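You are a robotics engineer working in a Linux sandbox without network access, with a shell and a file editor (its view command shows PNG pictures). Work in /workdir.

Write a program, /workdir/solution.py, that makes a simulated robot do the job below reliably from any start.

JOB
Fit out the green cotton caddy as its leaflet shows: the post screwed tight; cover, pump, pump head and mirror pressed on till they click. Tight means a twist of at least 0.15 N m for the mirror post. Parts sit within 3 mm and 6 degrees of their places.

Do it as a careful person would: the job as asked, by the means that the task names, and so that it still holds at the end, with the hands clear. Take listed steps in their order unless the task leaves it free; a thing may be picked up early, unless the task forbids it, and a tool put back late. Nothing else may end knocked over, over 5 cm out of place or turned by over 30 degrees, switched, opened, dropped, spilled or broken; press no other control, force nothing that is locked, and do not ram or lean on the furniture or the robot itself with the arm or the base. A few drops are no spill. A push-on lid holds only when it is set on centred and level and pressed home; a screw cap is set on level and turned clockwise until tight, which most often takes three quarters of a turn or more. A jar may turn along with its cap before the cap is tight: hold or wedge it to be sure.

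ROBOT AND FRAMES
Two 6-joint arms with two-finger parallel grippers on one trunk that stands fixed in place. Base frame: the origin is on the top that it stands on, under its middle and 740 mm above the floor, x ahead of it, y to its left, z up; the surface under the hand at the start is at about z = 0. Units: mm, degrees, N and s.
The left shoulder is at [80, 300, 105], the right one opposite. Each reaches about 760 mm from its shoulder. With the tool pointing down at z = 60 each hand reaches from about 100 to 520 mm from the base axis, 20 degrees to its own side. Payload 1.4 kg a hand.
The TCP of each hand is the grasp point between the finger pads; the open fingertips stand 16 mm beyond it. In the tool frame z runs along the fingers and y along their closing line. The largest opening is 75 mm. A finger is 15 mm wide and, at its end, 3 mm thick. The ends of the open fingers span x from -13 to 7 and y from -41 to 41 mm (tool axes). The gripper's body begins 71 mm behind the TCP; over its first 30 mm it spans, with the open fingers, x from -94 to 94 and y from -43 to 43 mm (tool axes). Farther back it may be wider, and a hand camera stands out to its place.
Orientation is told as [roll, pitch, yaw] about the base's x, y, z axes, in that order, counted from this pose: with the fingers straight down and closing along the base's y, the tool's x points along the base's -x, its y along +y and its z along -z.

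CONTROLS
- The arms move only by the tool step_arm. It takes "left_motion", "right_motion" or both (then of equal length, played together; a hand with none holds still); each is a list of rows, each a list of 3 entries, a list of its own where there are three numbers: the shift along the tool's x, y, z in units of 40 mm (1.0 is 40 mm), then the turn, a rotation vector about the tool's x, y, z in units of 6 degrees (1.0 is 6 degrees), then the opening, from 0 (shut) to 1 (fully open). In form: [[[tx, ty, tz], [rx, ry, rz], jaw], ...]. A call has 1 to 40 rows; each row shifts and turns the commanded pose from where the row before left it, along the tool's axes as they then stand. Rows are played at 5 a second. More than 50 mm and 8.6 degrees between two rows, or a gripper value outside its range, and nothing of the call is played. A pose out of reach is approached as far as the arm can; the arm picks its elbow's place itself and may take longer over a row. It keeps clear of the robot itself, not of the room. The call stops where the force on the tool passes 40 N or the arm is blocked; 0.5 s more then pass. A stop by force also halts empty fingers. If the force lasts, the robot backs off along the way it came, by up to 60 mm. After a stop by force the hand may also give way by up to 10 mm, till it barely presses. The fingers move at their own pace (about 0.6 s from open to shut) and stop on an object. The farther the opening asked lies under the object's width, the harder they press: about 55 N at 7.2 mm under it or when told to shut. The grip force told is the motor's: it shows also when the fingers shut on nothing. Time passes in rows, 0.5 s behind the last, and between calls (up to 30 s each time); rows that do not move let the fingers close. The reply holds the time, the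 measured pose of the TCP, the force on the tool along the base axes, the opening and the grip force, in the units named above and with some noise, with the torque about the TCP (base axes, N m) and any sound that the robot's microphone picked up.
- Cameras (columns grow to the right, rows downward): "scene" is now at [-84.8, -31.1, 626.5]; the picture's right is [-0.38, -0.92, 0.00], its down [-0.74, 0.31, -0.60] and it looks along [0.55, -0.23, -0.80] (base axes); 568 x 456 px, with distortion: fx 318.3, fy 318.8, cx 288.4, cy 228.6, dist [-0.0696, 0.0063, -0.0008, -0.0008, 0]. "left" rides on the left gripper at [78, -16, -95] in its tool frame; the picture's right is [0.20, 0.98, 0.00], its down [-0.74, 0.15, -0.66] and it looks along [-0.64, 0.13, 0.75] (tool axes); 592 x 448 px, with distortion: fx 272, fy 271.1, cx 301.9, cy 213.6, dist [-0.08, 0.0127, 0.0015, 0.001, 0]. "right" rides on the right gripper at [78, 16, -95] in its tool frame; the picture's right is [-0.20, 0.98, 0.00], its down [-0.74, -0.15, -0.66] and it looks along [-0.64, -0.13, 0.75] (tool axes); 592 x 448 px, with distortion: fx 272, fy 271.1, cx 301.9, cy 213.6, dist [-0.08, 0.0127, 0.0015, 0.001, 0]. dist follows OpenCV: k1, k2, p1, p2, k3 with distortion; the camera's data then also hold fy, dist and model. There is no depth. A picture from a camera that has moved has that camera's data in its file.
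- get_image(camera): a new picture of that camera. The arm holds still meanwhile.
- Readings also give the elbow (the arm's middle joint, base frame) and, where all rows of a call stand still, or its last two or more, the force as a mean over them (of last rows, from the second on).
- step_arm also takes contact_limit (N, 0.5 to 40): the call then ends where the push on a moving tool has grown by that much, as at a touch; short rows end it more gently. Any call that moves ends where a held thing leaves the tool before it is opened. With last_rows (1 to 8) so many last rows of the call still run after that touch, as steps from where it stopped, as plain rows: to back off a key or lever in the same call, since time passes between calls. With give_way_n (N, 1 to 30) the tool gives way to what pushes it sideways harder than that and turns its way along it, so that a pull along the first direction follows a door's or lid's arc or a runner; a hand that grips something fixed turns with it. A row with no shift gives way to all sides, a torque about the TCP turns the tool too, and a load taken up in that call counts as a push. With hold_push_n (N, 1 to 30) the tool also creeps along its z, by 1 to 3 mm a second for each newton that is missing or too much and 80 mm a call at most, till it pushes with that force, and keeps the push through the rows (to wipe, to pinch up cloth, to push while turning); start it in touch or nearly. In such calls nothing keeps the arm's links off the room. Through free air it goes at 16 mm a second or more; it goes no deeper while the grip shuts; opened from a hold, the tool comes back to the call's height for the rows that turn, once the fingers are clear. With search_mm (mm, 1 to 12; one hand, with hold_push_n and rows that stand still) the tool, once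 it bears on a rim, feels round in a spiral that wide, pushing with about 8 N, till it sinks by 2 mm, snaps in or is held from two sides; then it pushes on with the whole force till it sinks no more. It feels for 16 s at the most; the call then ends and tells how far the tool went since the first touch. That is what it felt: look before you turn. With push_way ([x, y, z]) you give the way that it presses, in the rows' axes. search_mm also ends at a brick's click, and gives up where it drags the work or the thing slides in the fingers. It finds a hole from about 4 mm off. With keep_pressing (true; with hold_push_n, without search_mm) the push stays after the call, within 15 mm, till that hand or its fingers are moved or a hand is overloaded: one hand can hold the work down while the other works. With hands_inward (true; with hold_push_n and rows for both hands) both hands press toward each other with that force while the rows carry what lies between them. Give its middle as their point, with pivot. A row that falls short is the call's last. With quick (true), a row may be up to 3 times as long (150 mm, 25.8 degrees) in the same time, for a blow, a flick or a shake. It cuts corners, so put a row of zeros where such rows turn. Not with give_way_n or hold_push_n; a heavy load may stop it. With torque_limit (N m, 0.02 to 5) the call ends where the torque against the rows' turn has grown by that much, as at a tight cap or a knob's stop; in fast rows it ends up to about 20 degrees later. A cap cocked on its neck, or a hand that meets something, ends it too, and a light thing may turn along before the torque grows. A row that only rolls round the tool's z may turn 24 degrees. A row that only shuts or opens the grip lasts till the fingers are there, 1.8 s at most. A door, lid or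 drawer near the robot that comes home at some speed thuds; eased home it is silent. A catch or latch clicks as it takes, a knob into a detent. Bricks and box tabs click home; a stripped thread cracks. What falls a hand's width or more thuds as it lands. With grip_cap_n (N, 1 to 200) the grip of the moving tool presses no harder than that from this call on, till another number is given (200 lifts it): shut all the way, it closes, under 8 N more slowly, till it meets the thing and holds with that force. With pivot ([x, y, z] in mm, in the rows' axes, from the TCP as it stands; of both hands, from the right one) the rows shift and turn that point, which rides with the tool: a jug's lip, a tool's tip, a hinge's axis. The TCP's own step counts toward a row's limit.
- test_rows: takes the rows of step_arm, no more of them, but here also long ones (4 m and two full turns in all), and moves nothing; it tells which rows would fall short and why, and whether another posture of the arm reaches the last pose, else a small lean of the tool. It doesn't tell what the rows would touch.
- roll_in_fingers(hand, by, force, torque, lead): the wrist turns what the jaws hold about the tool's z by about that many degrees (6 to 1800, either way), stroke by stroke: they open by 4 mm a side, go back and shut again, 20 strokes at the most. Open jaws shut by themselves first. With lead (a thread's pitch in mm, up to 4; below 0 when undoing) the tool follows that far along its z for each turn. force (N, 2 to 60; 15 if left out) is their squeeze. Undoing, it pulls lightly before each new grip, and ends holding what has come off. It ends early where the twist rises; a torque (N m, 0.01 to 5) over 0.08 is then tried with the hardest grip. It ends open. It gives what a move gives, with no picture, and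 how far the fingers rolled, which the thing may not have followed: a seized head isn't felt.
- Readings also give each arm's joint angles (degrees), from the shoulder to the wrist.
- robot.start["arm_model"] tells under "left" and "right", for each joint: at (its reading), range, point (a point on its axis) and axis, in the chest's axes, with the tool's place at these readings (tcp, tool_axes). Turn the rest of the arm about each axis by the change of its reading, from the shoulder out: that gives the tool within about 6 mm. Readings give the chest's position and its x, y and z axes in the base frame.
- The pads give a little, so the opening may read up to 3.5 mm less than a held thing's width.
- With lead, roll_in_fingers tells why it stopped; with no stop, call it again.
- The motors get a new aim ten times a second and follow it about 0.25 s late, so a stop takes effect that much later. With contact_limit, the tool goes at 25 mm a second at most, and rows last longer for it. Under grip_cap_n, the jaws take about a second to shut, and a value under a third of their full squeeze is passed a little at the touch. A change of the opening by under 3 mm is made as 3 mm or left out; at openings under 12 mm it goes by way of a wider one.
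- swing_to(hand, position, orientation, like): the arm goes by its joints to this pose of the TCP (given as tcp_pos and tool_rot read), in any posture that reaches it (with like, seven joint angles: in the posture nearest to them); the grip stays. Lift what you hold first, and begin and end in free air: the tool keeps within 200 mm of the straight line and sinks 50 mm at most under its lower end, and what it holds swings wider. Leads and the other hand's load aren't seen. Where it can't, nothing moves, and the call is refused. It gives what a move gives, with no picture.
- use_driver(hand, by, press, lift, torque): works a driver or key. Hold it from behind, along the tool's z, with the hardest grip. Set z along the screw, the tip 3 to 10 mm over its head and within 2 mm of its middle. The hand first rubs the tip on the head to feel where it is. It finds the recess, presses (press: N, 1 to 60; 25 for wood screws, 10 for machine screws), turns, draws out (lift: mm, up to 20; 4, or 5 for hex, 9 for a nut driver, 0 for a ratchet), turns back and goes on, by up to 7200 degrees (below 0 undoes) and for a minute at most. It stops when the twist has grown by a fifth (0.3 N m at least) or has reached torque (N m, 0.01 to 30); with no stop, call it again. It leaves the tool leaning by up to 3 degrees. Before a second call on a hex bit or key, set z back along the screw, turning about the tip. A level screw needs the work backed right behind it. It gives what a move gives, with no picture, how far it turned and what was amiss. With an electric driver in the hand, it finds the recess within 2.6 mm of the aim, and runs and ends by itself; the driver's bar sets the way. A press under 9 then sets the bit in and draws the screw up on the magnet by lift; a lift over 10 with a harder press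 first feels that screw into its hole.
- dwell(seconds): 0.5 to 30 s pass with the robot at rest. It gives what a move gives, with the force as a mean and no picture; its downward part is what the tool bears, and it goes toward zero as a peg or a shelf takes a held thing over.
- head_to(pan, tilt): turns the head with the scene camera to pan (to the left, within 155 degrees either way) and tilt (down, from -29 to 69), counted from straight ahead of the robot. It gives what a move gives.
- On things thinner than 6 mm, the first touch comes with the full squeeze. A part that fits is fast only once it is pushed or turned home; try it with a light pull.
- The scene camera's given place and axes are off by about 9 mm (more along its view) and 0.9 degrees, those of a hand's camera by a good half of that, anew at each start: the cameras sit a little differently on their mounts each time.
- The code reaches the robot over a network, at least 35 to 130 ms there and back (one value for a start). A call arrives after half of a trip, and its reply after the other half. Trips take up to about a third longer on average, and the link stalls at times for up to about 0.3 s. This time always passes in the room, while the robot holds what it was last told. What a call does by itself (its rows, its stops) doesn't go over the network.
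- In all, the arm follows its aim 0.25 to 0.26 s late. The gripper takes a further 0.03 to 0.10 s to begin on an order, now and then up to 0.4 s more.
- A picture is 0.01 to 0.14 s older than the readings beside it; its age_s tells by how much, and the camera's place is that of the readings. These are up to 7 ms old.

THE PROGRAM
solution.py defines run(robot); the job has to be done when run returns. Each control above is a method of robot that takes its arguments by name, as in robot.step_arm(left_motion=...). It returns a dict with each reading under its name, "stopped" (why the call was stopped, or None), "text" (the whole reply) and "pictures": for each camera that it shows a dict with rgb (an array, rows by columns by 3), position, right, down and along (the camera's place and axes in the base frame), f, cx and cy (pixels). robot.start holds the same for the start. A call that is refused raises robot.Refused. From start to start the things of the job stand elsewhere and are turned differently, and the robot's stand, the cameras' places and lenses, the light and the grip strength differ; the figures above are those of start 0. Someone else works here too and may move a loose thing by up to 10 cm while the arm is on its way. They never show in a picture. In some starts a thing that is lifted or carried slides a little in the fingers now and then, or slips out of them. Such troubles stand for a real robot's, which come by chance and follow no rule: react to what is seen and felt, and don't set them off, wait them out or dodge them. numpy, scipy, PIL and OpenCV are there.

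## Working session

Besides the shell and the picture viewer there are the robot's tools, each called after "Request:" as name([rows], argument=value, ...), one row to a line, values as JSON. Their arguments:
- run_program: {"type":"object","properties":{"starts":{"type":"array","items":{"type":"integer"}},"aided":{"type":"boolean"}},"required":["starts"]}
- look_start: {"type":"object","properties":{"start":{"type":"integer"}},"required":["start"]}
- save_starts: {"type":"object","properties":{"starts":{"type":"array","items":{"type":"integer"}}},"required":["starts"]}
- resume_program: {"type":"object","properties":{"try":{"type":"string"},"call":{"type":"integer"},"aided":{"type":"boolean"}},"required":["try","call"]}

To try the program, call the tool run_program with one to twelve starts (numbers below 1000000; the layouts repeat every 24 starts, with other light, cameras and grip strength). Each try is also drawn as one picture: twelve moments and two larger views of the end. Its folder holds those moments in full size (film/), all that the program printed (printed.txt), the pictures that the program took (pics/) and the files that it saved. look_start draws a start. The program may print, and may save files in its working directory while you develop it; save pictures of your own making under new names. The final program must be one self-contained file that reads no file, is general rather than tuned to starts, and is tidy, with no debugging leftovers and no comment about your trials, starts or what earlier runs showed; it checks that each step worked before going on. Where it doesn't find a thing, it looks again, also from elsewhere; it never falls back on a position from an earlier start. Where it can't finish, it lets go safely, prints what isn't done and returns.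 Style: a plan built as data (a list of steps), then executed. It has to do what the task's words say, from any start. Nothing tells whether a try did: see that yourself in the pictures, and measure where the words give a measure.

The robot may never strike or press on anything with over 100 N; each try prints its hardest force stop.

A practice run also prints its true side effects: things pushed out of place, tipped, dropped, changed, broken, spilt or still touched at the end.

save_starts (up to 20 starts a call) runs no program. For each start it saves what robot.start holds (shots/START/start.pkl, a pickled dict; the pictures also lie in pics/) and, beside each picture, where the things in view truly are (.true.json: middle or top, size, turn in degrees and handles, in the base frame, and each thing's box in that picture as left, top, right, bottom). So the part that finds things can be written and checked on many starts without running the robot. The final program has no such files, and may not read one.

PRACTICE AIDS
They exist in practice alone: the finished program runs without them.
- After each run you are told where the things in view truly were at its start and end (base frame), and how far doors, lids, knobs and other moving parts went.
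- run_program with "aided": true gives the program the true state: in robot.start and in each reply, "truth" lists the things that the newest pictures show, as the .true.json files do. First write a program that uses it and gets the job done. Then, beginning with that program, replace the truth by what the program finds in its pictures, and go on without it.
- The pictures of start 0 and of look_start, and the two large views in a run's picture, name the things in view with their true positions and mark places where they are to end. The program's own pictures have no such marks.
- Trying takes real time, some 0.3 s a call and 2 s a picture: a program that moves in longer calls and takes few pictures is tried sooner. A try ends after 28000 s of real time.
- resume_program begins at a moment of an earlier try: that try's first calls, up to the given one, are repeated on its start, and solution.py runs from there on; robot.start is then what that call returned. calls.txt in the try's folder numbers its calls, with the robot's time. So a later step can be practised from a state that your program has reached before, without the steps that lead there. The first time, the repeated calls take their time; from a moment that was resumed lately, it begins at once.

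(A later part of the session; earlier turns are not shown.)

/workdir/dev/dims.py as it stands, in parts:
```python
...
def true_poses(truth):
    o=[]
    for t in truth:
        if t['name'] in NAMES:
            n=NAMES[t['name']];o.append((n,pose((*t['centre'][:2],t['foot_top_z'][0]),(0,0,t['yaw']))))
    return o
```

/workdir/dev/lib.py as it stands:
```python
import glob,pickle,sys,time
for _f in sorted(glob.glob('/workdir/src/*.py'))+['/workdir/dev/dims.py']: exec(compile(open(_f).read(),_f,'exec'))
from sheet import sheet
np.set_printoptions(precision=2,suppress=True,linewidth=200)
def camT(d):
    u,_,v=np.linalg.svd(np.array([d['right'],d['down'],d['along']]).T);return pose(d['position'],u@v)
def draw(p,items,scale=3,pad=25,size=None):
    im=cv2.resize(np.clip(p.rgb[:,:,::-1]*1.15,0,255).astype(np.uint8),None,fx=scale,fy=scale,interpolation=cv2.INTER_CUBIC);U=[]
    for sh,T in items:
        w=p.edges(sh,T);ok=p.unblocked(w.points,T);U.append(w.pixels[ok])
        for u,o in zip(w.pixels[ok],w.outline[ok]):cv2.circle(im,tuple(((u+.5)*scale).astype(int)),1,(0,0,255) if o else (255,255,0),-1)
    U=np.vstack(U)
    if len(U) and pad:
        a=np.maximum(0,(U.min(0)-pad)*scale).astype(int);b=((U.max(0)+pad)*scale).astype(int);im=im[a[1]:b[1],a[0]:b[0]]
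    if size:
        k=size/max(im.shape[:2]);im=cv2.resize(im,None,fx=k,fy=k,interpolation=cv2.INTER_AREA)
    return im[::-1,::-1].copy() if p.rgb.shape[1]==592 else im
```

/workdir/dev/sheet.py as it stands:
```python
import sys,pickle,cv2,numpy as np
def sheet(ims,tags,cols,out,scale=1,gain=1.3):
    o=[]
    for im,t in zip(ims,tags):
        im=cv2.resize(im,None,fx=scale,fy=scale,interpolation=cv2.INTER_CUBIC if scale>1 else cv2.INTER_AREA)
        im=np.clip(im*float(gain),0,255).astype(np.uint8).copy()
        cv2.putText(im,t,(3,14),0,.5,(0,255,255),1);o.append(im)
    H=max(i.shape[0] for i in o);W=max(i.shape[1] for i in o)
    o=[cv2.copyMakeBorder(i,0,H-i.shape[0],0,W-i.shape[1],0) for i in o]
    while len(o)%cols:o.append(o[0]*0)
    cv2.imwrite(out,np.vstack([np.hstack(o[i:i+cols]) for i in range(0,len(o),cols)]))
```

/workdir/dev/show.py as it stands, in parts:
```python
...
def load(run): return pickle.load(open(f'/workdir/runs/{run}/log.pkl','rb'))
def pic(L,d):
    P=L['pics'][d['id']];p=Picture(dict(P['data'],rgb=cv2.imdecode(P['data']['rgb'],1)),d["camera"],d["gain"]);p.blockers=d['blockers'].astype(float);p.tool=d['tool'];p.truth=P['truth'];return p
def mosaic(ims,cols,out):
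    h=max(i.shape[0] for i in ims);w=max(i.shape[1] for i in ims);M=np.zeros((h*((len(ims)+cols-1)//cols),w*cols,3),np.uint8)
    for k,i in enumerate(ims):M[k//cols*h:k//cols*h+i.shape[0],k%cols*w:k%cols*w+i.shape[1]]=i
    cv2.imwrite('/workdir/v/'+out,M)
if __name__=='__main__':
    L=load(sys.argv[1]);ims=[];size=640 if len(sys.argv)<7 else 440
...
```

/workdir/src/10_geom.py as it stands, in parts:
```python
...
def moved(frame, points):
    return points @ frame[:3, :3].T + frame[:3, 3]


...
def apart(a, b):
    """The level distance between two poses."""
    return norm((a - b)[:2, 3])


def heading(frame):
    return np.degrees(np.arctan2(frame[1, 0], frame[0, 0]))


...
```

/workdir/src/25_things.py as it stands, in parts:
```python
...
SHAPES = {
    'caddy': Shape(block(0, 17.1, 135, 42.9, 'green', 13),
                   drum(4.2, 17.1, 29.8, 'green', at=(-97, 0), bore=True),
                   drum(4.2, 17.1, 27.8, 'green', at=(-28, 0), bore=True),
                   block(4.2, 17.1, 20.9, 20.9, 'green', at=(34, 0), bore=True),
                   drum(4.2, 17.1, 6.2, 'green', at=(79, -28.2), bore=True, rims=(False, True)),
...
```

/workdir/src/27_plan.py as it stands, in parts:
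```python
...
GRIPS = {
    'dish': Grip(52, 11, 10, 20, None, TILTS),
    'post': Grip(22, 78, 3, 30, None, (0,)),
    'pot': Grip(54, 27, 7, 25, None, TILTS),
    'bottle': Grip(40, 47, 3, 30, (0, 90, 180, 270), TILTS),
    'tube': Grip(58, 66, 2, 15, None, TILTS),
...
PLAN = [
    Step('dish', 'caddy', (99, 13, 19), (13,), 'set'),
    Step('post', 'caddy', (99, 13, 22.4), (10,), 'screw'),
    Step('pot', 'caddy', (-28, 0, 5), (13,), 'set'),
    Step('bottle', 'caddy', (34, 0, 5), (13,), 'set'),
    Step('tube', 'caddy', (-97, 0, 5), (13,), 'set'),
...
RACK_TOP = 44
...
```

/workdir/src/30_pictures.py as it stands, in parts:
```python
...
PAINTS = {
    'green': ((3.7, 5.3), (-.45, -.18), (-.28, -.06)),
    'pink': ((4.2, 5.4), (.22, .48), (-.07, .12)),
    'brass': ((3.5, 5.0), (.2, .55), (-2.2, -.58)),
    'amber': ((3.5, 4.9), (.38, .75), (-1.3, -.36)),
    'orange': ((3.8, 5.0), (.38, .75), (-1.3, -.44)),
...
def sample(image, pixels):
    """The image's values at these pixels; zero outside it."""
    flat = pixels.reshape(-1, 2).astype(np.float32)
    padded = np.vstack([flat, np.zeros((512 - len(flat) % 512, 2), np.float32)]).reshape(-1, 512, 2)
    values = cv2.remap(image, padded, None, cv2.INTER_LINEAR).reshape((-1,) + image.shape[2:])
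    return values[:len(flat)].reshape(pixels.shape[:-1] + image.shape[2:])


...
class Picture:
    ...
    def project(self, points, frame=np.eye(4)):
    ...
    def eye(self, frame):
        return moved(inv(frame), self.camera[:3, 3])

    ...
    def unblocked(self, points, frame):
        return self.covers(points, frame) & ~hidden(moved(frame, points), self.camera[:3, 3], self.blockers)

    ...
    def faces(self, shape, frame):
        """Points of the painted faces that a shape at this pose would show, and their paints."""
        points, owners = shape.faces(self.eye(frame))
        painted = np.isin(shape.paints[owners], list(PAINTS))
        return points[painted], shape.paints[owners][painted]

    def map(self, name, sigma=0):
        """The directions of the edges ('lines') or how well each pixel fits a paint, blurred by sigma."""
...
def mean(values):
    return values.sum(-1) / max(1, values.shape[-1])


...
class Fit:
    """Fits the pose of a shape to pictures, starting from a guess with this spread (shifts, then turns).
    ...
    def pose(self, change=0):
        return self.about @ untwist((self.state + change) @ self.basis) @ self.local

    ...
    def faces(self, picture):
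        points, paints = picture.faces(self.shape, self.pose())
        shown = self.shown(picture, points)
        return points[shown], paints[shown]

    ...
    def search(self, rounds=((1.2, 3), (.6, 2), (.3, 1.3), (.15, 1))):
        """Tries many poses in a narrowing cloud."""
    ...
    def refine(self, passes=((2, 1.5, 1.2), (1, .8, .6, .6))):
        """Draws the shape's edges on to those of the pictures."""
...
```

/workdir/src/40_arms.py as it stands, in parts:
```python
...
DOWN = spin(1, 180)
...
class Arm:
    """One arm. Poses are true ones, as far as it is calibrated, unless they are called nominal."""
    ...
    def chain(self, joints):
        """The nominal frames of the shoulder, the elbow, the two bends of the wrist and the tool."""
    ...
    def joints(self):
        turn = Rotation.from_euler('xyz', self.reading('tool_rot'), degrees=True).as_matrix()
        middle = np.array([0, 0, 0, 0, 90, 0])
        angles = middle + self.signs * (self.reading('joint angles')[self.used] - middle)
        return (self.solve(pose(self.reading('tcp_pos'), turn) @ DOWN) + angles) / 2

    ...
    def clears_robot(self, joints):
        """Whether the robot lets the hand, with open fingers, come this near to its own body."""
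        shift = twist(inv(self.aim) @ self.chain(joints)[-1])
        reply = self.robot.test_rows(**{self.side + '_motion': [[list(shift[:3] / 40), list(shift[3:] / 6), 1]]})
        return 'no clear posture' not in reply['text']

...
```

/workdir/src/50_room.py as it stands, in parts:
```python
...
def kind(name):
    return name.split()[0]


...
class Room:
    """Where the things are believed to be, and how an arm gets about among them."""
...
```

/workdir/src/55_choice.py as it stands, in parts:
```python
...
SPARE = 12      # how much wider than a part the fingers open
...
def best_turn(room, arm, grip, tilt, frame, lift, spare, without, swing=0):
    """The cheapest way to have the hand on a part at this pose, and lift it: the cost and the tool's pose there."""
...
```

View /workdir/v/s.png

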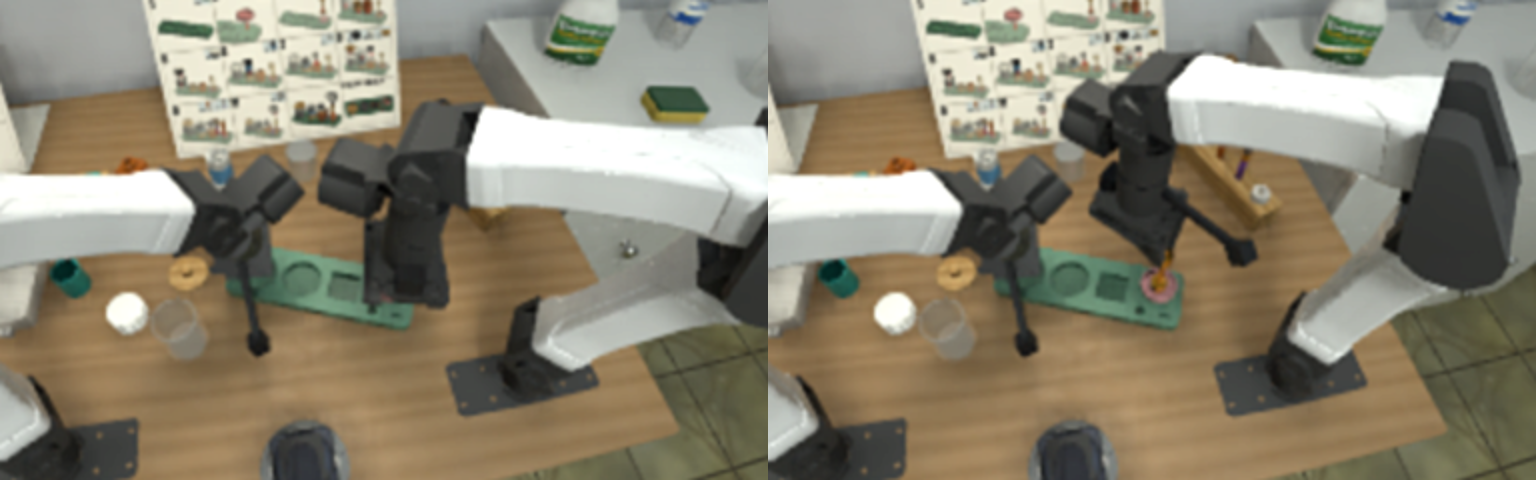

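```bash
cd /workdir/dev; python show.py 020_start14 542:spatula 544:spatula 544 647:spatula; cd ..; awk '/STEP spatula/{f++} f==2' runs/020_start14/out.txt | grep -v -E "  caddy|WATCH" | head -32 | cut -c1-180
```

```text
[548 1074] STEP spatula right tilt 10 cost 3.1
[552 1082]   part brush [-0.9  0.8  0.1  0.4  0.1 -0. ] [0.62, 0.8, 114.0]
[552 1082]   part mirror [ 0.3  0.8 -0.4  0.   0.   0.1] [0.57, 0.17, 140.0]
[552 1082]   part spatula [ 2.5  2.   0.   1.2  4.1 -1.1] [0.67, 0.95, 41.0]
[552 1082]  replan spatula right tilt 10 cost 2.6
[554 1083]   part spatula [-0.3 -1.4 -0.  -0.6  1.5  0.4] [0.73, 0.81, 65.0]
[556 1085]   part spatula [-0.4  0.2 -0.1 -0.3 -3.   0.4] [0.52, 0.55, 70.0]
[556 1085]   grasp off [-3.1  0.7  2.  -0.4  2.8  0.6]
[559 1089]   width 3.2 26.5
[561 1090]   held [ 0.7  0.3  0.1 -0.5  0.6 -0.6] [0.73, 0.72, 85.0] wide [ 1.   0.3 -0.  -2.1 -6.7  0.4] 0.71 3.2
[564 1096]   held [ 0.   0.4 -0.2 -0.4  0.4 -0.7] [0.76, 0.75, 99.0] wide [-0.   0.4 -0.1 -0.5  0.4 -0.6] 0.75 3.2
[566 1098]   held [ 0.8  0.3  0.1 -0.7 -1.  -0.3] [0.71, 0.75, 98.0] wide [ 1.   0.3 -0.  -0.8 -1.2 -0.2] 0.71 3.2
[566 1098]   at 15 0 [-0.6  2.5 18.4]
[569 1101]   held [-0.1  0.5 -0.3 -0.6 -0.7 -0.4] [0.69, 0.76, 100.0] wide [-1.2  0.8 -0.2 -0.7 -0.7 -0.5] 0.69 3.2
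[569 1101]   at 15 1 [-1.6 -1.  14.7] free [-0.1  1.  17.6] bias [ 0.1 -0.7  0. ] [ 0.8  0.6 10.2]
[572 1105]   held [ 0.3 -0.   0.1 -0.   0.2 -0.1] [0.72, 0.75, 90.0] wide [-3.4  0.9 -0.3 -1.3 -5.6 -0.4] 0.72 3.2
[572 1105]   at 15 2 [ 0.  -1.  13.9] free [ 0.2 -0.1 18.5] bias [-0.1 -0.6  0. ] [0.1 0.8 8.9]
[575 1109]   held [ 0.3 -0.1  0.1 -0.2 -1.3  0.1] [0.72, 0.77, 98.0] wide [ 0.1 -0.  -0.  -0.1 -0.9  0.1] 0.72 3.2
[575 1109]   at 15 3 [-1.1 -0.1 14.8] free [ 0.4  0.7 18.2] bias [-0.3 -1.1  0. ] [ 1.3  1.9 10.9]
[578 1113]   held [-0.3  0.1 -0.2 -0.2 -0.7  0.1] [0.75, 0.79, 90.0] wide [-3.7  0.9 -0.3 -0.9 -3.7 -0.3] 0.72 3.2
[578 1113]   at 15 4 [ 1.1 -0.8 14. ] free [-0.3 -1.9 17.8] bias [-0.1 -0.2  0. ] [ 1.3  1.  10. ]
[581 1116]   held [ 0.2 -0.   0.1  0.   0.2 -0. ] [0.75, 0.79, 90.0] wide [-3.5  0.8 -0.3 -0.9 -3.9 -0.4] 0.74 3.2
[581 1116]   at 15 5 [ 0.5  0.7 14. ] free [-0.2  0.5 17. ] bias [ 0.  -0.1  0. ] [0.8 0.1 7.6]
[584 1120]   held [-0.1  0.1 -0.1 -0.1 -0.1  0.1] [0.72, 0.79, 99.0] wide [-1.6  0.4 -0.1 -0.4 -1.2  0. ] 0.72 3.2
[584 1120]   at 15 6 [-1.1 -0.5 14.8] free [ 1.3  0.1 18.7] bias [-0.9 -0.2  0. ] [ 2.1  1.4 10.9]
[587 1124]   held [-0.  -0.  -0.  -0.  -0.2  0.1] [0.74, 0.79, 90.0] wide [-3.4  0.8 -0.3 -0.9 -3.5 -0.4] 0.73 3.2
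[587 1124]   at 15 7 [ 0.4  1.3 13.6] free [-1.3 -1.1 17.9] bias [ 0.  -0.4  0. ] [1.  1.9 8.2]
[590 1128]   held [ 0.2 -0.   0.1 -0.   0.2 -0. ] [0.75, 0.79, 90.0] wide [-3.   0.8 -0.2 -0.8 -2.7 -0.4] 0.72 3.2
[590 1128]   at 15 8 [ 0.6  1.1 13.8] free [-0.6  1.4 16.5] bias [ 0.4 -0.4  0. ] [1.3 3.2 8.3]
[593 1131]   held [-0.   0.  -0.  -0.  -0.2 -0. ] [0.73, 0.79, 90.0] wide [-3.5  0.9 -0.3 -0.9 -3.5 -0.3] 0.72 3.2
[593 1131]   at 15 9 [ 0.1  0.  13.8] free [ 0.3  0.9 16.8] bias [ 0.2 -1.   0. ] [-0.9  0.8  7.9]
[596 1135]   held [-0.2  0.  -0.1 -0.1 -0.5  0. ] [0.73, 0.79, 90.0] wide [-2.9  0.7 -0.2 -0.7 -2.6 -0.3] 0.71 3.2
```

View /workdir/v/s.png

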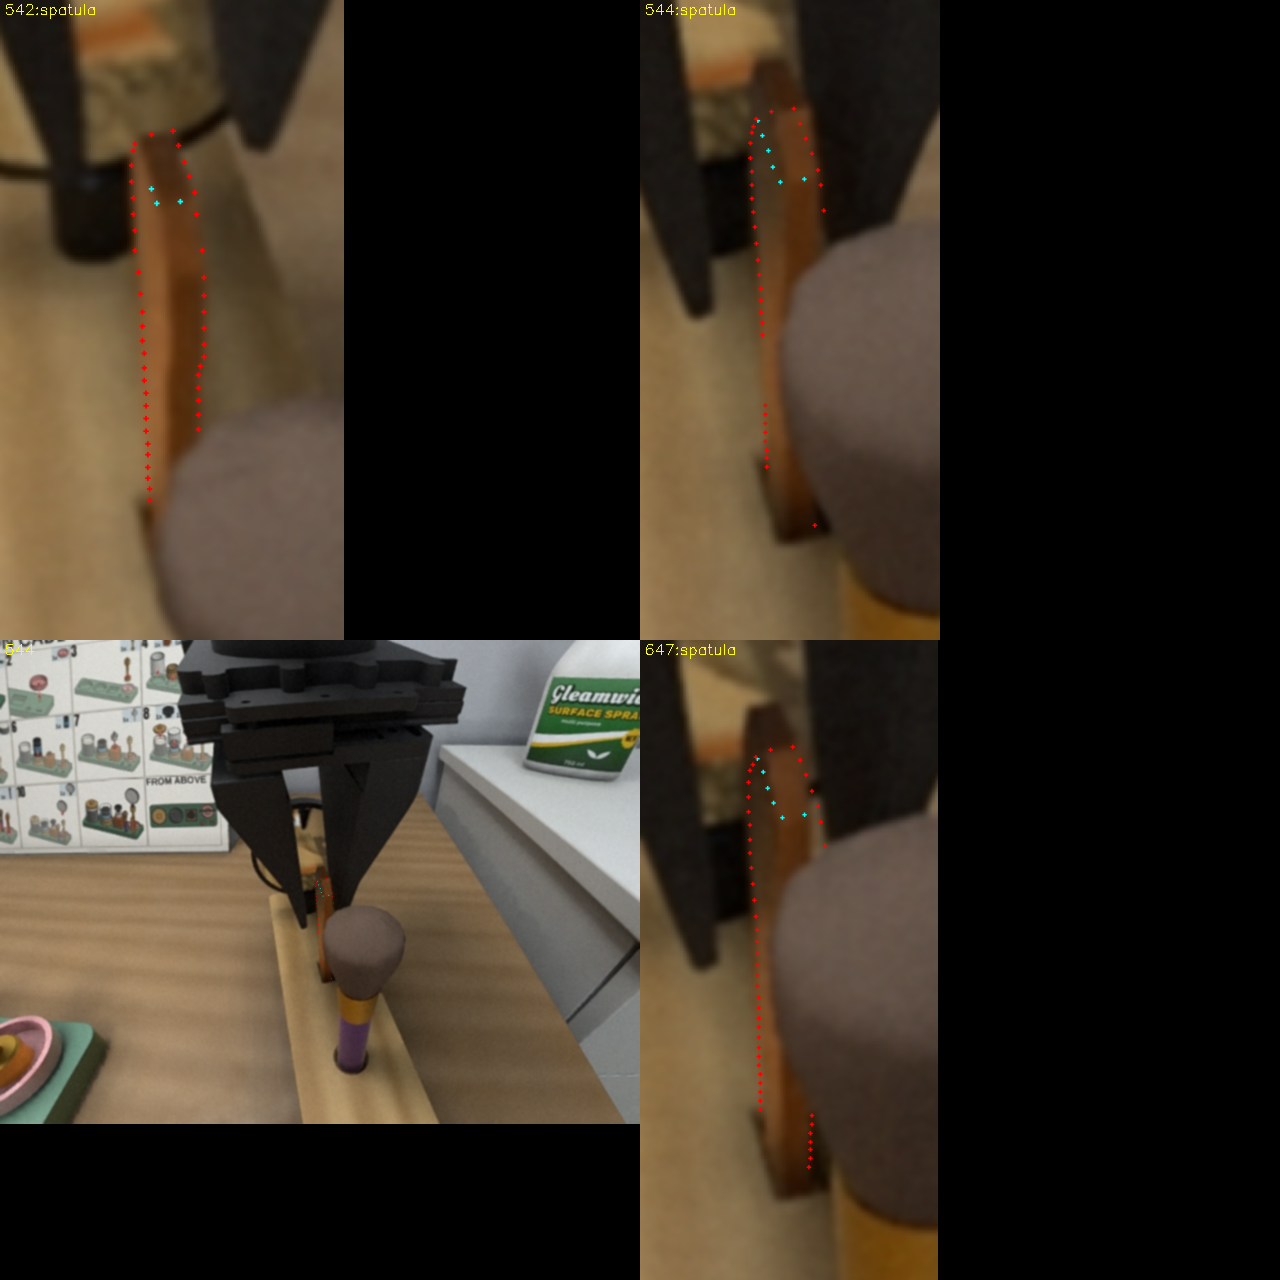

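```bash
cd /workdir/dev; cat lib.py | head -20; cat > snap.py <<'E'
from show import *
import types
class R:
    def test_rows(s,**k):return dict(text='')
def snap(run,k):
    L=load(run)
    class U(pickle.Unpickler):
        def find_class(s,m,n):
            return globals()[n] if n in('Choice','Hold','Grip','Step') else super().find_class(m,n)
    import io;st=U(io.BytesIO(L['snaps'][k])).load();room=Room();room.__dict__.update(st['room']);arms={}
    for s,d in st['arms'].items():
        A=arms[s]=Arm.__new__(Arm);A.__dict__.update(d);A.robot=R();A.reply={s+'_width':60}
    return L,room,arms,st
if __name__=='__main__':
  for a in sys.argv[1:]:
    run,part=a.split(':');k=[s.part for s in PLAN].index(part);st=PLAN[k];L,room,arms,S=snap(run,k)
    seat=pose(moved(room.poses[st.host],st.seat),(0,0,heading(room.poses['caddy'])))
    g=GRIPS[kind(part)];F=room.poses[part];print(a,F[:3,3],round(heading(F)),'seat',seat[:3,3],round(heading(seat)))
    for arm in arms.values():
      for tilt in sorted(g.tilts):
        lift=RACK_TOP-F[2,3]+15 if F[2,3]>2 else 30
        o=[best_turn(room,arm,g,tilt,F,lift,SPARE,[part]),best_turn(room,arm,g,tilt,seat,st.rims[0]+14,7,[part])]
        if o[0][1] is not None or o[1][1] is not None:print(' ',arm.side,tilt,[(round(float(c),1),None if t is None else round(heading(t@DOWN))) for c,t in o])
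    n1=L['snaps'].get(k+1) and snap(run,k+1)[3]['n'] or 1e9
    T=[c['rd']['text'] for c in L['calls'] if c['name']=='test_rows' and S['n']<=c['n']<n1]
    import collections,re;print(collections.Counter(re.sub(r'[\d.]+','N',t)[:170] for t in T).most_common(3))
E
python snap.py 020_start16:mirror 020_start16:pump 020_start3:bottle 020_start3:pump; grep -B6 "TROUBLE no hand" ../runs/020_start3/out.txt | cut -c1-160
```

```text
import glob,pickle,sys,time
for _f in sorted(glob.glob('/workdir/src/*.py'))+['/workdir/dev/dims.py']: exec(compile(open(_f).read(),_f,'exec'))
from sheet import sheet
np.set_printoptions(precision=2,suppress=True,linewidth=200)
def camT(d):
    u,_,v=np.linalg.svd(np.array([d['right'],d['down'],d['along']]).T);return pose(d['position'],u@v)
def draw(p,items,scale=3,pad=25,size=None):
    im=cv2.resize(np.clip(p.rgb[:,:,::-1]*1.15,0,255).astype(np.uint8),None,fx=scale,fy=scale,interpolation=cv2.INTER_CUBIC);U=[]
    for sh,T in items:
        w=p.edges(sh,T);ok=p.unblocked(w.points,T);U.append(w.pixels[ok])
        for u,o in zip(w.pixels[ok],w.outline[ok]):cv2.circle(im,tuple(((u+.5)*scale).astype(int)),1,(0,0,255) if o else (255,255,0),-1)
    U=np.vstack(U)
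    if len(U) and pad:
        a=np.maximum(0,(U.min(0)-pad)*scale).astype(int);b=((U.max(0)+pad)*scale).astype(int);im=im[a[1]:b[1],a[0]:b[0]]
    if size:
        k=size/max(im.shape[:2]);im=cv2.resize(im,None,fx=k,fy=k,interpolation=cv2.INTER_AREA)
    return im[::-1,::-1].copy() if p.rgb.shape[1]==592 else im
020_start16:mirror [ 401.36 -320.92   44.  ] 96 seat [ 196.45 -143.03  109.4 ] -112
  right 0 [(0.5, 6), (inf, None)]
  right 5 [(0.0, 6), (inf, None)]
  right 10 [(0.0, 6), (inf, None)]
  right 15 [(0.0, 6), (inf, None)]
  right 20 [(0.0, 6), (inf, None)]
  right 25 [(0.0, 6), (inf, None)]
  right 30 [(0.0, 6), (inf, None)]
  right 35 [(0.0, 6), (inf, None)]
  left 35 [(inf, None), (0.7, -22)]
[]
020_start16:pump [ 242.08 -333.27    4.  ] 6 seat [209.2  -78.11  23.  ] -112
  right 0 [(6.1, -115), (2.1, 56)]
  right 5 [(9.0, -115), (1.4, 56)]
  right 10 [(4.3, 5), (1.7, 56)]
  right 15 [(2.7, 5), (2.0, 56)]
  right 20 [(3.1, 20), (2.3, 56)]
  right 25 [(3.6, 20), (2.6, 56)]
  right 30 [(4.2, 35), (2.9, 56)]
  right 35 [(4.5, 35), (3.1, 56)]
  left 10 [(inf, None), (2.7, -68)]
  left 15 [(inf, None), (2.0, -68)]
  left 20 [(inf, None), (2.3, -68)]
  left 25 [(inf, None), (2.6, -68)]
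  left 30 [(inf, None), (2.9, -68)]
  left 35 [(inf, None), (3.1, -68)]
[('every row is in reach', 219), ('right hand would fall short: row N (row N: the arm would meet the other arm; short by N mm and N degrees; no clear posture reaches the last pose from here; it does with t', 79), ('right hand would fall short: row N (row N: joint N at its end (N is at the shoulder); short by N mm and N degrees; no clear posture reaches the last pose from here; it do', 13)]
020_start3:bottle [499.16 162.87   0.  ] 55 seat [237.66 -79.61   5.  ] -82
  right 0 [(inf, None), (1.0, 98)]
  right 5 [(inf, None), (1.5, 98)]
  right 10 [(inf, None), (1.4, 98)]
  right 15 [(inf, None), (1.6, 98)]
  right 20 [(inf, None), (1.0, 98)]
  right 25 [(inf, None), (1.0, 8)]
  right 30 [(inf, None), (0.9, 8)]
  right 35 [(inf, None), (0.9, 8)]
  left 0 [(2.0, 55), (3.6, 8)]
  left 5 [(1.5, 55), (2.9, 8)]
  left 10 [(0.4, -35), (1.7, -82)]
  left 15 [(0.1, -35), (0.7, -82)]
  left 20 [(0.1, -35), (0.3, -82)]
  left 25 [(0.1, -35), (0.1, -82)]
  left 30 [(0.1, -35), (0.1, -82)]
  left 35 [(0.1, -35), (0.1, -82)]
[('every row is in reach', 23), ('left hand would fall short: row N (row N: the arm would meet the other arm; short by N mm and N degrees; no clear posture reaches the last pose from here)', 11), ('left hand would fall short: row N (row N: the arm would meet the other arm; short by N mm and N degrees; no clear posture reaches the last pose from here; it does with th', 4)]
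020_start3:pump [ 236.43 -335.09    4.  ] 7 seat [238.1  -80.48  23.  ] -82
  right 0 [(6.1, -116), (1.2, 51)]
  right 5 [(7.4, -116), (1.4, 51)]
  right 10 [(inf, None), (1.7, 51)]
  right 15 [(inf, None), (2.0, 51)]
  right 20 [(4.2, 19), (2.3, 51)]
  right 25 [(3.8, 34), (2.6, 51)]
  right 30 [(4.2, 34), (2.9, 51)]
  right 35 [(4.5, 34), (3.1, 51)]
  left 10 [(inf, None), (1.8, -65)]
  left 15 [(inf, None), (2.0, -65)]
  left 20 [(inf, None), (2.3, -65)]
  left 25 [(inf, None), (2.6, -65)]
  left 30 [(inf, None), (2.9, -65)]
  left 35 [(inf, None), (3.1, -65)]
[('every row is in reach', 185), ('right hand would fall short: row N (row N: the arm would meet the other arm; short by N mm and N degrees; no clear posture reaches the last pose from here; it does with t', 48), ('right hand would fall short: row N (row N: the arm would meet the other arm; short by N mm and N degrees; no clear posture reaches the last pose from here)', 25)]
[250 534]   push 3 [-0.5 -0.4 -0.8] [1.2 2.1 3.2]
[251 536]   low [ 0.1 -0.2 -0. ]
[255 539]   caddy [ 0.6  0.9  0.8  0.1  0.1 -0.1] [0.66, 0.99, 537.0]
[255 539]   seated [-0.6  0.4 -0.6 -0.1 -0.1 -0. ] [0.62, 0.78, 264.0]
[255 539]   true [(array([-28.3,  -0.6,   5. ]), 0)]
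[255 539] SNAP 3
[255 539] TROUBLE no hand can bring the bottle to its place
--
[403 793]   low [ 0.4 -0.   0.1]
[407 797]   caddy [ 0.7  1.8 -0.1 -0.  -0.1  0.2] [0.66, 0.88, 222.0]
[407 797]   host [-0.4 -1.3 -0.1  0.3 -0.3  0. ] [0.56, 0.44, 160.0]
[407 797]   seated [-0.3 -0.6  0.7 -0.5 -0.1 -0. ] [0.4, 0.51, 129.0]
[407 797]   true [(array([-28.4,  -1.6,   9. ]), 0)]
[407 797] SNAP 8
[407 797] TROUBLE no hand can bring the pump to its place
```

```bash
cd /workdir; python - <<'E'
import re,glob,numpy as np,collections
R=collections.defaultdict(list)
for f in sorted(glob.glob('/workdir/runs/020_start*/out.txt')):
    for l in open(f):
        if 'WATCH' in l:
            for r in eval(l[l.index('WATCH')+6:].replace('np.float64','').replace('np.float32','')):
                R[r[0].split()[0]].append((round(float(r[1]),2),round(float(r[2]),2),r[3],f.split('start')[1][:-8]+l.split()[0]))
for k,v in R.items():
    g=sorted(x for x in v if x[2]>.6);print(k,len(v),len(g),'median',g[len(g)//2][:2],g[:9])
E
grep -h -E "TRUTH" runs/020_start{2,3,4,12,13,14,15,16,17,18,19}/out.txt | cut -c1-120; grep -H "TROUBLE.*where" runs/020*/out.txt | cut -c6-100
```

```text
caddy 164 151 median (0.75, 0.73) [(0.66, 0.66, 0.61, '14[446'), (0.67, 0.63, 0.69, '18[374'), (0.69, 0.57, 0.64, '16[571'), (0.69, 0.61, 0.71, '18[349'), (0.69, 0.64, 0.68, '14[375'), (0.7, 0.55, 0.67, '16[541'), (0.7, 0.6, 0.66, '18[550'), (0.71, 0.56, 0.66, '16[466'), (0.71, 0.59, 0.62, '14[480')]
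dish 12 12 median (0.61, 0.82) [(0.45, 0.71, 1.0, '16[92'), (0.45, 0.77, 0.86, '19[93'), (0.54, 0.88, 1.0, '2[93'), (0.57, 0.95, 1.0, '17[93'), (0.58, 0.9, 0.9, '12[98'), (0.59, 0.83, 1.0, '18[98'), (0.61, 0.82, 1.0, '3[101'), (0.62, 0.85, 0.86, '13[97'), (0.63, 0.86, 0.98, '14[93')]
post 24 23 median (0.64, 0.98) [(0.49, 0.73, 1.0, '18[126'), (0.53, 0.62, 0.81, '2[121'), (0.53, 0.76, 1.0, '15[124'), (0.54, 0.72, 1.0, '19[121'), (0.54, 0.78, 0.99, '8[121'), (0.55, 0.79, 1.0, '3[129'), (0.56, 0.84, 1.0, '17[121'), (0.58, 0.85, 1.0, '16[120'), (0.61, 0.75, 1.0, '12[136')]
pot 35 33 median (0.58, 0.96) [(0.35, 0.42, 0.81, '12[246'), (0.4, 0.81, 0.86, '2[220'), (0.47, 0.43, 0.87, '18[98'), (0.48, 0.75, 1.0, '16[223'), (0.51, 0.56, 0.71, '15[96'), (0.51, 0.94, 0.86, '13[230'), (0.51, 0.95, 0.88, '4[231'), (0.52, 0.88, 0.98, '3[237'), (0.53, 0.98, 1.0, '4[127')]
bottle 46 39 median (0.7, 0.92) [(0.43, 0.28, 0.94, '17[252'), (0.45, 0.38, 0.91, '2[253'), (0.45, 0.52, 1.02, '18[267'), (0.46, 0.66, 0.97, '16[251'), (0.47, 0.76, 1.0, '3[274'), (0.49, 0.72, 1.0, '14[259'), (0.55, 0.87, 0.99, '19[263'), (0.59, 0.88, 0.79, '12[274'), (0.61, 0.79, 0.76, '4[259')]
tube 57 56 median (0.54, 0.83) [(0.42, 0.92, 1.0, '12[274'), (0.45, 0.96, 1.02, '2[121'), (0.46, 0.95, 1.02, '2[93'), (0.48, 0.66, 1.0, '16[120'), (0.49, 0.89, 1.0, '8[93'), (0.49, 0.9, 1.0, '8[121'), (0.5, 0.83, 0.88, '16[281'), (0.5, 0.84, 1.0, '14[93'), (0.5, 0.88, 1.0, '12[98')]
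pads 147 132 median (0.81, 0.95) [(0.21, 0.99, 0.86, '2[283'), (0.23, 0.03, 0.67, '17[334'), (0.47, 0.4, 1.0, '14[289'), (0.49, 0.54, 1.0, '3[307'), (0.51, 0.81, 0.78, '13[340'), (0.53, 0.3, 0.7, '16[281'), (0.55, 0.32, 0.8, '16[339'), (0.55, 0.52, 0.87, '14[325'), (0.56, 0.76, 0.92, '19[345')]
bundle 90 84 median (0.63, 0.81) [(0.33, 0.44, 0.9, '2[283'), (0.47, 0.47, 0.86, '15[286'), (0.47, 0.74, 1.0, '12[304'), (0.51, 0.54, 1.0, '16[364'), (0.51, 0.77, 1.0, '14[231'), (0.54, 0.7, 1.0, '16[251'), (0.55, 0.68, 1.0, '18[374'), (0.55, 0.75, 1.0, '4[231'), (0.56, 0.78, 1.0, '19[93')]
cover 112 104 median (0.7, 0.83) [(0.2, 0.08, 1.05, '2[121'), (0.41, 0.3, 0.86, '15[227'), (0.47, 0.65, 1.0, '17[93'), (0.54, 0.53, 1.0, '16[92'), (0.56, 0.6, 0.62, '3[237'), (0.63, 0.85, 1.0, '18[374'), (0.64, 0.62, 1.0, '18[238'), (0.64, 0.81, 1.0, '18[126'), (0.64, 0.83, 1.0, '18[404')]
head 123 117 median (0.76, 0.61) [(0.24, 0.57, 0.88, '19[470'), (0.31, 0.78, 1.0, '2[490'), (0.38, 0.78, 0.71, '12[98'), (0.41, 0.6, 1.0, '16[120'), (0.42, 0.65, 0.65, '17[223'), (0.43, 0.68, 1.0, '12[486'), (0.46, 0.63, 0.65, '17[463'), (0.47, 0.76, 1.0, '3[495'), (0.51, 0.6, 1.0, '18[491')]
lid 134 123 median (0.72, 0.95) [(0.12, 0.0, 0.95, '14[350'), (0.35, 0.25, 1.0, '15[517'), (0.47, 0.56, 1.0, '2[525'), (0.49, 0.32, 0.73, '18[297'), (0.5, 0.46, 0.93, '12[515'), (0.5, 0.73, 1.0, '19[506'), (0.51, 0.7, 1.02, '16[495'), (0.53, 0.69, 1.0, '14[516'), (0.55, 0.62, 1.0, '18[520')]
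cup 164 136 median (0.52, 0.7) [(0.32, 0.3, 1.0, '16[315'), (0.37, 0.34, 1.0, '19[345'), (0.38, 0.38, 0.97, '18[520'), (0.41, 0.44, 1.05, '15[349'), (0.41, 0.47, 1.0, '14[259'), (0.42, 0.41, 0.86, '17[252'), (0.42, 0.45, 1.0, '14[325'), (0.42, 0.5, 0.72, '16[495'), (0.42, 0.64, 1.0, '16[281')]
[469 927]    TRUTH cotton bud bundle [255.0, -129.0, 46.0] -> [255.0, -131.0, 45.0] yaw -119.0 tilt 0
[8 13]    TRUTH cream spatula [381.0, -328.0, 68.0] -> [384.0, -326.0, 68.0] yaw 20.0 tilt 3
020_start14/out.txt:[312 647] TROUBLE the pads 1 is not where it was
020_start18/out.txt:[224 482] TROUBLE the pot is not where it was
020_start8/out.txt:[223 510] TROUBLE the pot is not where it was
```

```bash
cd /workdir/dev; cat > f2.py <<'E'
from show import *
PAINTS['table']=((3.6,5.2),(.14,.27),(-.42,-.22))
rng=np.random.default_rng(0);res={};ims=[]
for run in sorted(glob.glob('/workdir/runs/020_start*')):
    if run.endswith('t8'):continue
    L=load(run.split('/')[-1])
    for f in L['fits']:
        d=f['pics'][0]
        if d['tool'] is None and f['n']>60 and f['name'] in SHAPES and d['id'] is not None and abs(f['basis'][0,0]-3)<.01 and f['name']!='caddy':
            low=f['match'][1]<.4
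            if not low and rng.random()>.12:continue
            p=pic(L,d);sh=SHAPES[f['name']]
            def ev(T):
                m=Fit([p],sh,T,[3,3,0,0,0,0]).search().refine();pts=sh.faces(p.eye(T))[0];ok=p.unblocked(pts,T)
                return round(float(m.edges),2),round(float(m.colour),2),round(float(mean(sample(p.map('table'),p.project(pts[ok],T)))),2),round(float(ok.mean()),2)
            e=ev(f['guess'])
            if e[3]>.5:
                res.setdefault(f['name'],[[],[]])[0].append(e+(run.split('start')[1]+':%d'%f['n'],))
                if e[0]<.33 and len(ims)<12:ims.append(draw(p,[(sh,f['guess'])],4,25,300))
            for _ in range(8):
                T=pose((rng.uniform(180,500),rng.uniform(-280,160),0))
                if all(apart(T,F)>75 for n,F in true_poses(p.truth) if n!='caddy') and all(abs((inv(F)@T)[1,3])>80 or abs((inv(F)@T)[0,3])>175 for n,F in true_poses(p.truth) if n=='caddy'):
                    e=ev(T)
                    if e[3]>.5:res.setdefault(f['name'],[[],[]])[1].append(e);break
for k,(a,b) in res.items():
    b=np.array(b);print(k,'present',sorted(a)[:3],'\n    absent n',len(b),'edges p50/90',np.percentile(b[:,0],[50,90]),'colour',np.percentile(b[:,1],[50,90]),'table p10/50',np.percentile(b[:,2],[10,50]))
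mosaic(ims,4,'s.png')
E
python f2.py; cd ..; grep -B4 -A3 "TROUBLE the p" runs/020_start1{4,8}/out.txt | cut -c18-170
```

```text
pot present [(0.35, 0.42, 0.47, 0.87, '12:246'), (0.47, 0.43, 0.37, 0.99, '18:98'), (0.58, 0.96, 0.43, 1.0, '19:235')] 
    absent n 2 edges p50/90 [0.15 0.17] colour [0.14 0.24] table p10/50 [1. 1.]
cover present [(0.2, 0.08, 0.02, 1.0, '2:121'), (0.47, 0.65, 0.04, 1.0, '17:93'), (0.56, 0.6, 0.14, 0.66, '3:237')] 
    absent n 12 edges p50/90 [0.24 0.31] colour [0.   0.42] table p10/50 [0.59 1.  ]
lid present [(0.12, 0.0, 0.0, 0.96, '14:350'), (0.35, 0.25, 0.54, 1.0, '15:517'), (0.5, 0.73, 0.89, 1.0, '19:506')] 
    absent n 22 edges p50/90 [0.15 0.2 ] colour [0.11 0.22] table p10/50 [0.96 1.  ]
tube present [(0.42, 0.92, 0.12, 1.0, '12:274'), (0.48, 0.66, 0.35, 1.0, '16:120'), (0.51, 0.82, 0.06, 0.9, '14:289')] 
    absent n 6 edges p50/90 [0.2 0.3] colour [0.07 0.27] table p10/50 [0.67 0.95]
pads present [(0.09, 0.01, 0.0, 0.54, '3:340'), (0.21, 0.99, 0.0, 0.95, '2:283'), (0.23, 0.03, 0.02, 0.64, '17:334')] 
    absent n 27 edges p50/90 [0.11 0.16] colour [0. 0.] table p10/50 [0.91 1.  ]
bundle present [(0.33, 0.44, 0.0, 0.91, '2:283'), (0.57, 0.79, 0.0, 0.66, '17:282'), (0.6, 0.68, 0.01, 0.99, '19:370')] 
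    absent n 8 edges p50/90 [0.14 0.19] colour [0.   0.24] table p10/50 [0.71 0.96]
head present [(0.24, 0.57, 0.05, 0.94, '19:470'), (0.31, 0.78, 0.02, 1.0, '2:490'), (0.46, 0.63, 0.11, 0.71, '17:463')] 
    absent n 25 edges p50/90 [0.12 0.14] colour [0. 0.] table p10/50 [1. 1.]
cup present [(0.32, 0.16, 0.0, 0.57, '14:375'), (0.32, 0.3, 0.0, 1.0, '16:315'), (0.37, 0.34, 0.01, 1.0, '19:345')] 
    absent n 37 edges p50/90 [0.1  0.13] colour [0. 0.] table p10/50 [0.98 1.  ]
bottle present [(0.42, 0.27, 0.14, 0.88, '17:252'), (0.69, 0.94, 0.04, 1.0, '13:97'), (0.73, 0.9, 0.06, 0.95, '4:231')] 
    absent n 5 edges p50/90 [0.15 0.18] colour [0. 0.] table p10/50 [0.93 1.  ]
dish present [(0.45, 0.71, 0.04, 1.0, '16:92'), (0.7, 0.82, 0.06, 1.0, '4:96')] 
    absent n 2 edges p50/90 [0.18 0.19] colour [0. 0.] table p10/50 [1. 1.]
out.txt-[307 625] STEP pads 1 left tilt 5 cost 4.8
out.txt-[312 647]   part pads 2 [ 1.  -0.1  0.   0.   0.   0. ] [0.79, 0.75, 59.0]
out.txt-[312 647]   part pads 1 [-3.9 -1.2 -0.   0.   0.   0. ] [0.03, 0.0, 146.0]
out.txt-[312 647]   part pads 1 [20.8  0.6  0.   0.   0.   0. ] [0.04, 0.0, 140.0]
out.txt:[312 647] TROUBLE the pads 1 is not where it was
out.txt-[316 654] SURVEY missing [] cadd 0 leaf -1 rack -1 pump 7 brus 6 spat 6 mirr 6 dish 1 post 1 pot 1 bott 0 tube 1 pads 2 pads 1 bund 4 cove 4 head
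out.txt-[316 654] STEP pads 1 left tilt 0 cost 4.1
out.txt-[320 681]   part cup [ 3.5  3.5 -0.4  0.   0.   0. ] [0.21, 0.68, 156.0]

out.txt-[224 482]   part cover [ 1.  -1.5 -1.1  0.   0.   0. ] [0.73, 0.96, 128.0]
out.txt-[224 482]   part lid [ 1.  -0.3 -0.6  0.   0.   0. ] [0.72, 0.89, 184.0]
out.txt-[224 482]   part pot [1.4 4.9 0.  0.  0.  0. ] [0.11, 0.19, 326.0]
out.txt-[224 482]   part pot [ 19.5 -32.4   0.    0.    0.    0. ] [0.15, 0.71, 323.0]
out.txt:[224 482] TROUBLE the pot is not where it was
out.txt-[229 492] SURVEY missing [] cadd 0 leaf -1 rack -1 pump 3 brus 6 spat 5 mirr 7 dish 2 post 1 pot 4 bott 5 tube 3 pads 2 pads 4 bund 2 cove 3 head
out.txt-[229 492] STEP pot right tilt 20 cost 4.9
out.txt-[233 515]   part bundle [-1.6  2.4 -0.6  0.   0.   0. ] [0.56, 0.74, 201.0]Traceback (most recent call last):
  File "/workdir/dev/f2.py", line 26, in <module>
    b=np.array(b);print(k,'present',sorted(a)[:3],'\n    absent n',len(b),'edges p50/90',np.percentile(b[:,0],[50,90]),'colour',np.percentile(b[:,1],[50,90]),'table p10/50',np.percentile(b[:,2],[10,50]))
                                                                                                       ~^^^^^
IndexError: too many indices for array: array is 1-dimensional, but 2 were indexed
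```

View /workdir/v/s.png

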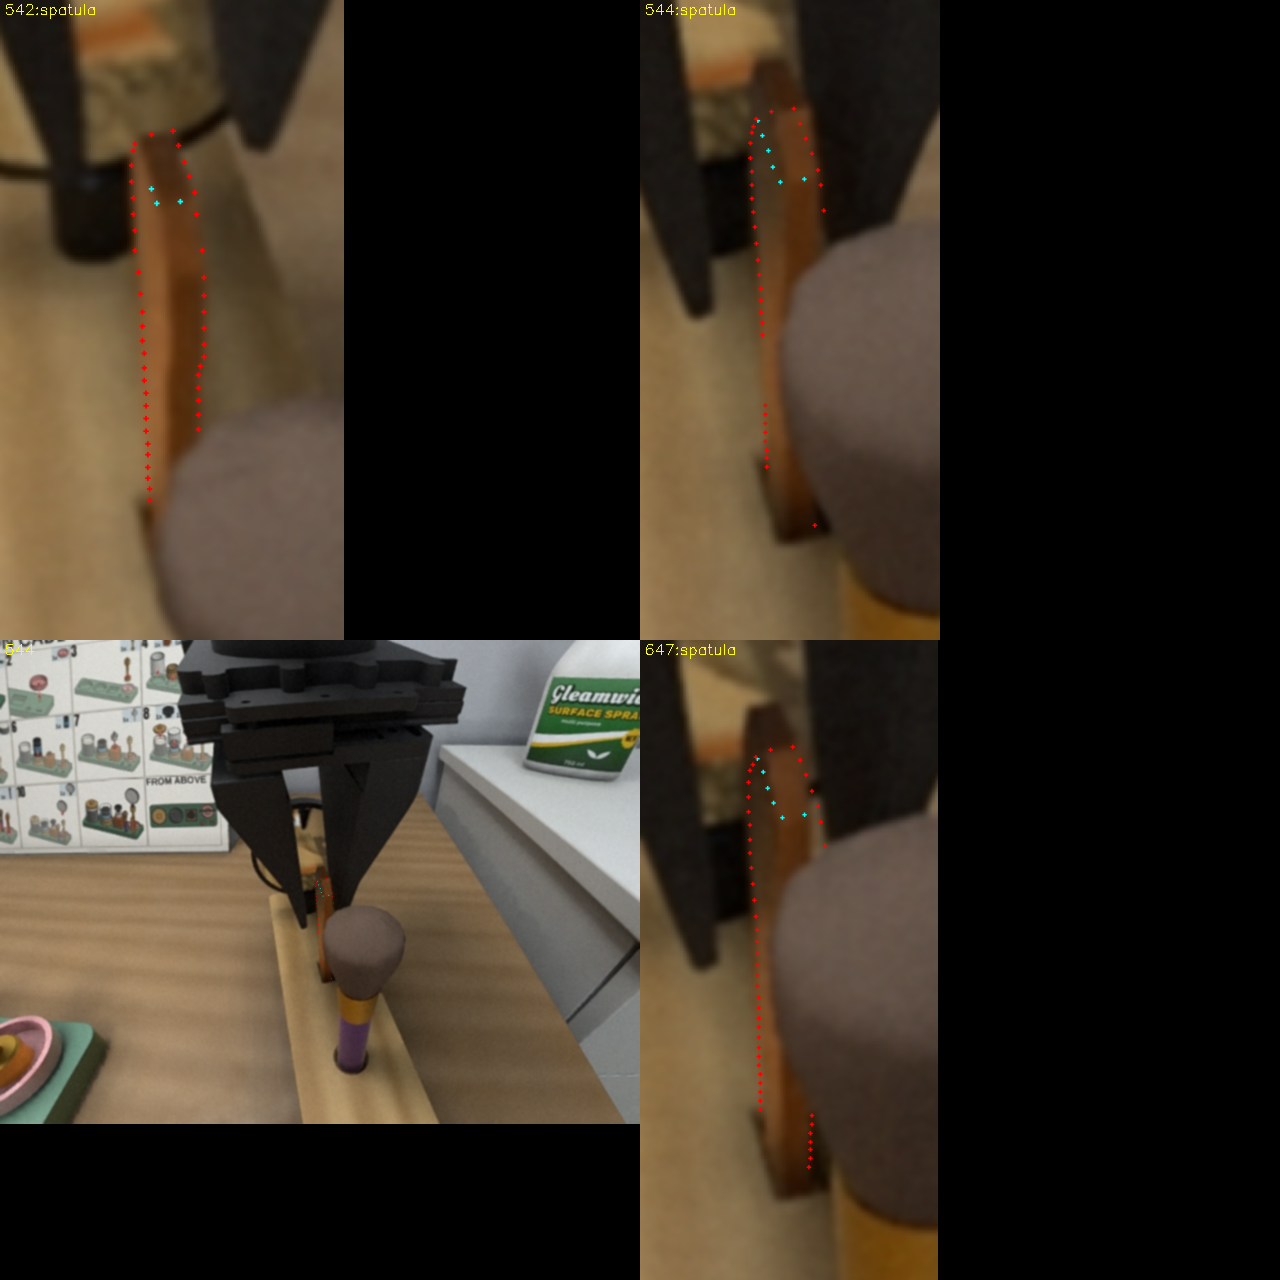

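```bash
cd /workdir/dev; cat > a1.py <<'E'
from snap import *
L,room,arms,S=snap('020_start8',1)
def meas(c,side):
    r=c['rd'];return pose(r[side+'_tcp_pos'],Rotation.from_euler('xyz',r[side+'_tool_rot'],degrees=True).as_matrix())@DOWN
aim=arms['left'].aim
for c in L['calls']:
    if c['name']=='step_arm' and c['n']>S['n'] and 'left_motion' in c['k']:
        for r in c['k']['left_motion']:aim=aim@pose(np.array(r[0])*40,np.array(r[1])*6)
        print(c['n'],(meas(c,'left')-aim)[:3,3],'short' in c['rd']['text'])
for run in sorted(glob.glob('/workdir/runs/020_start*'))+['019_start%d'%k for k in (1,5,9,11)]:
    L,room,arms,S=snap(run.split('/')[-1],1);n1=snap(run.split('/')[-1],2)[3]['n'];best=1e9
    for c in L['calls']:
        if c['name']=='step_arm' and S['n']<c['n']<n1:
            P=[]
            for A in arms.values():A.reply=c['rd'];P.append((A.chain(A.joints())[3]@[-55,0,0,1])[:3])
            best=min(best,norm(P[0]-P[1]))
    print(run[-8:],round(best),end='; ')
E
python a1.py
```

```text
139 [ 1.65 -1.03 -0.18] False
140 [4.47 1.94 5.73] True
141 [4.11 2.21 6.31] False
142 [3.22 0.34 7.68] False
143 [ 23.78 -18.48  25.95] False
212 [ -2.35   7.58 -41.85] True
219 [ -2.85  -2.12 -40.05] False
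220 [ -5.58   2.44 -55.09] False
221 [ -2.     4.27 -55.89] False
222 [ -1.48   4.66 -43.69] False
224 [ 13.98  13.05 -81.54] False
225 [-12.32  10.75 -41.46] False
_start12 100; _start13 117; _start14 127; _start15 161; _start16 105; _start17 139; _start18 135; _start19 134; 0_start2 141; 0_start3 130; 0_start4 128; 0_start8 88; 9_start1 141; 9_start5 140; 9_start9 148; _start11 136; 
```

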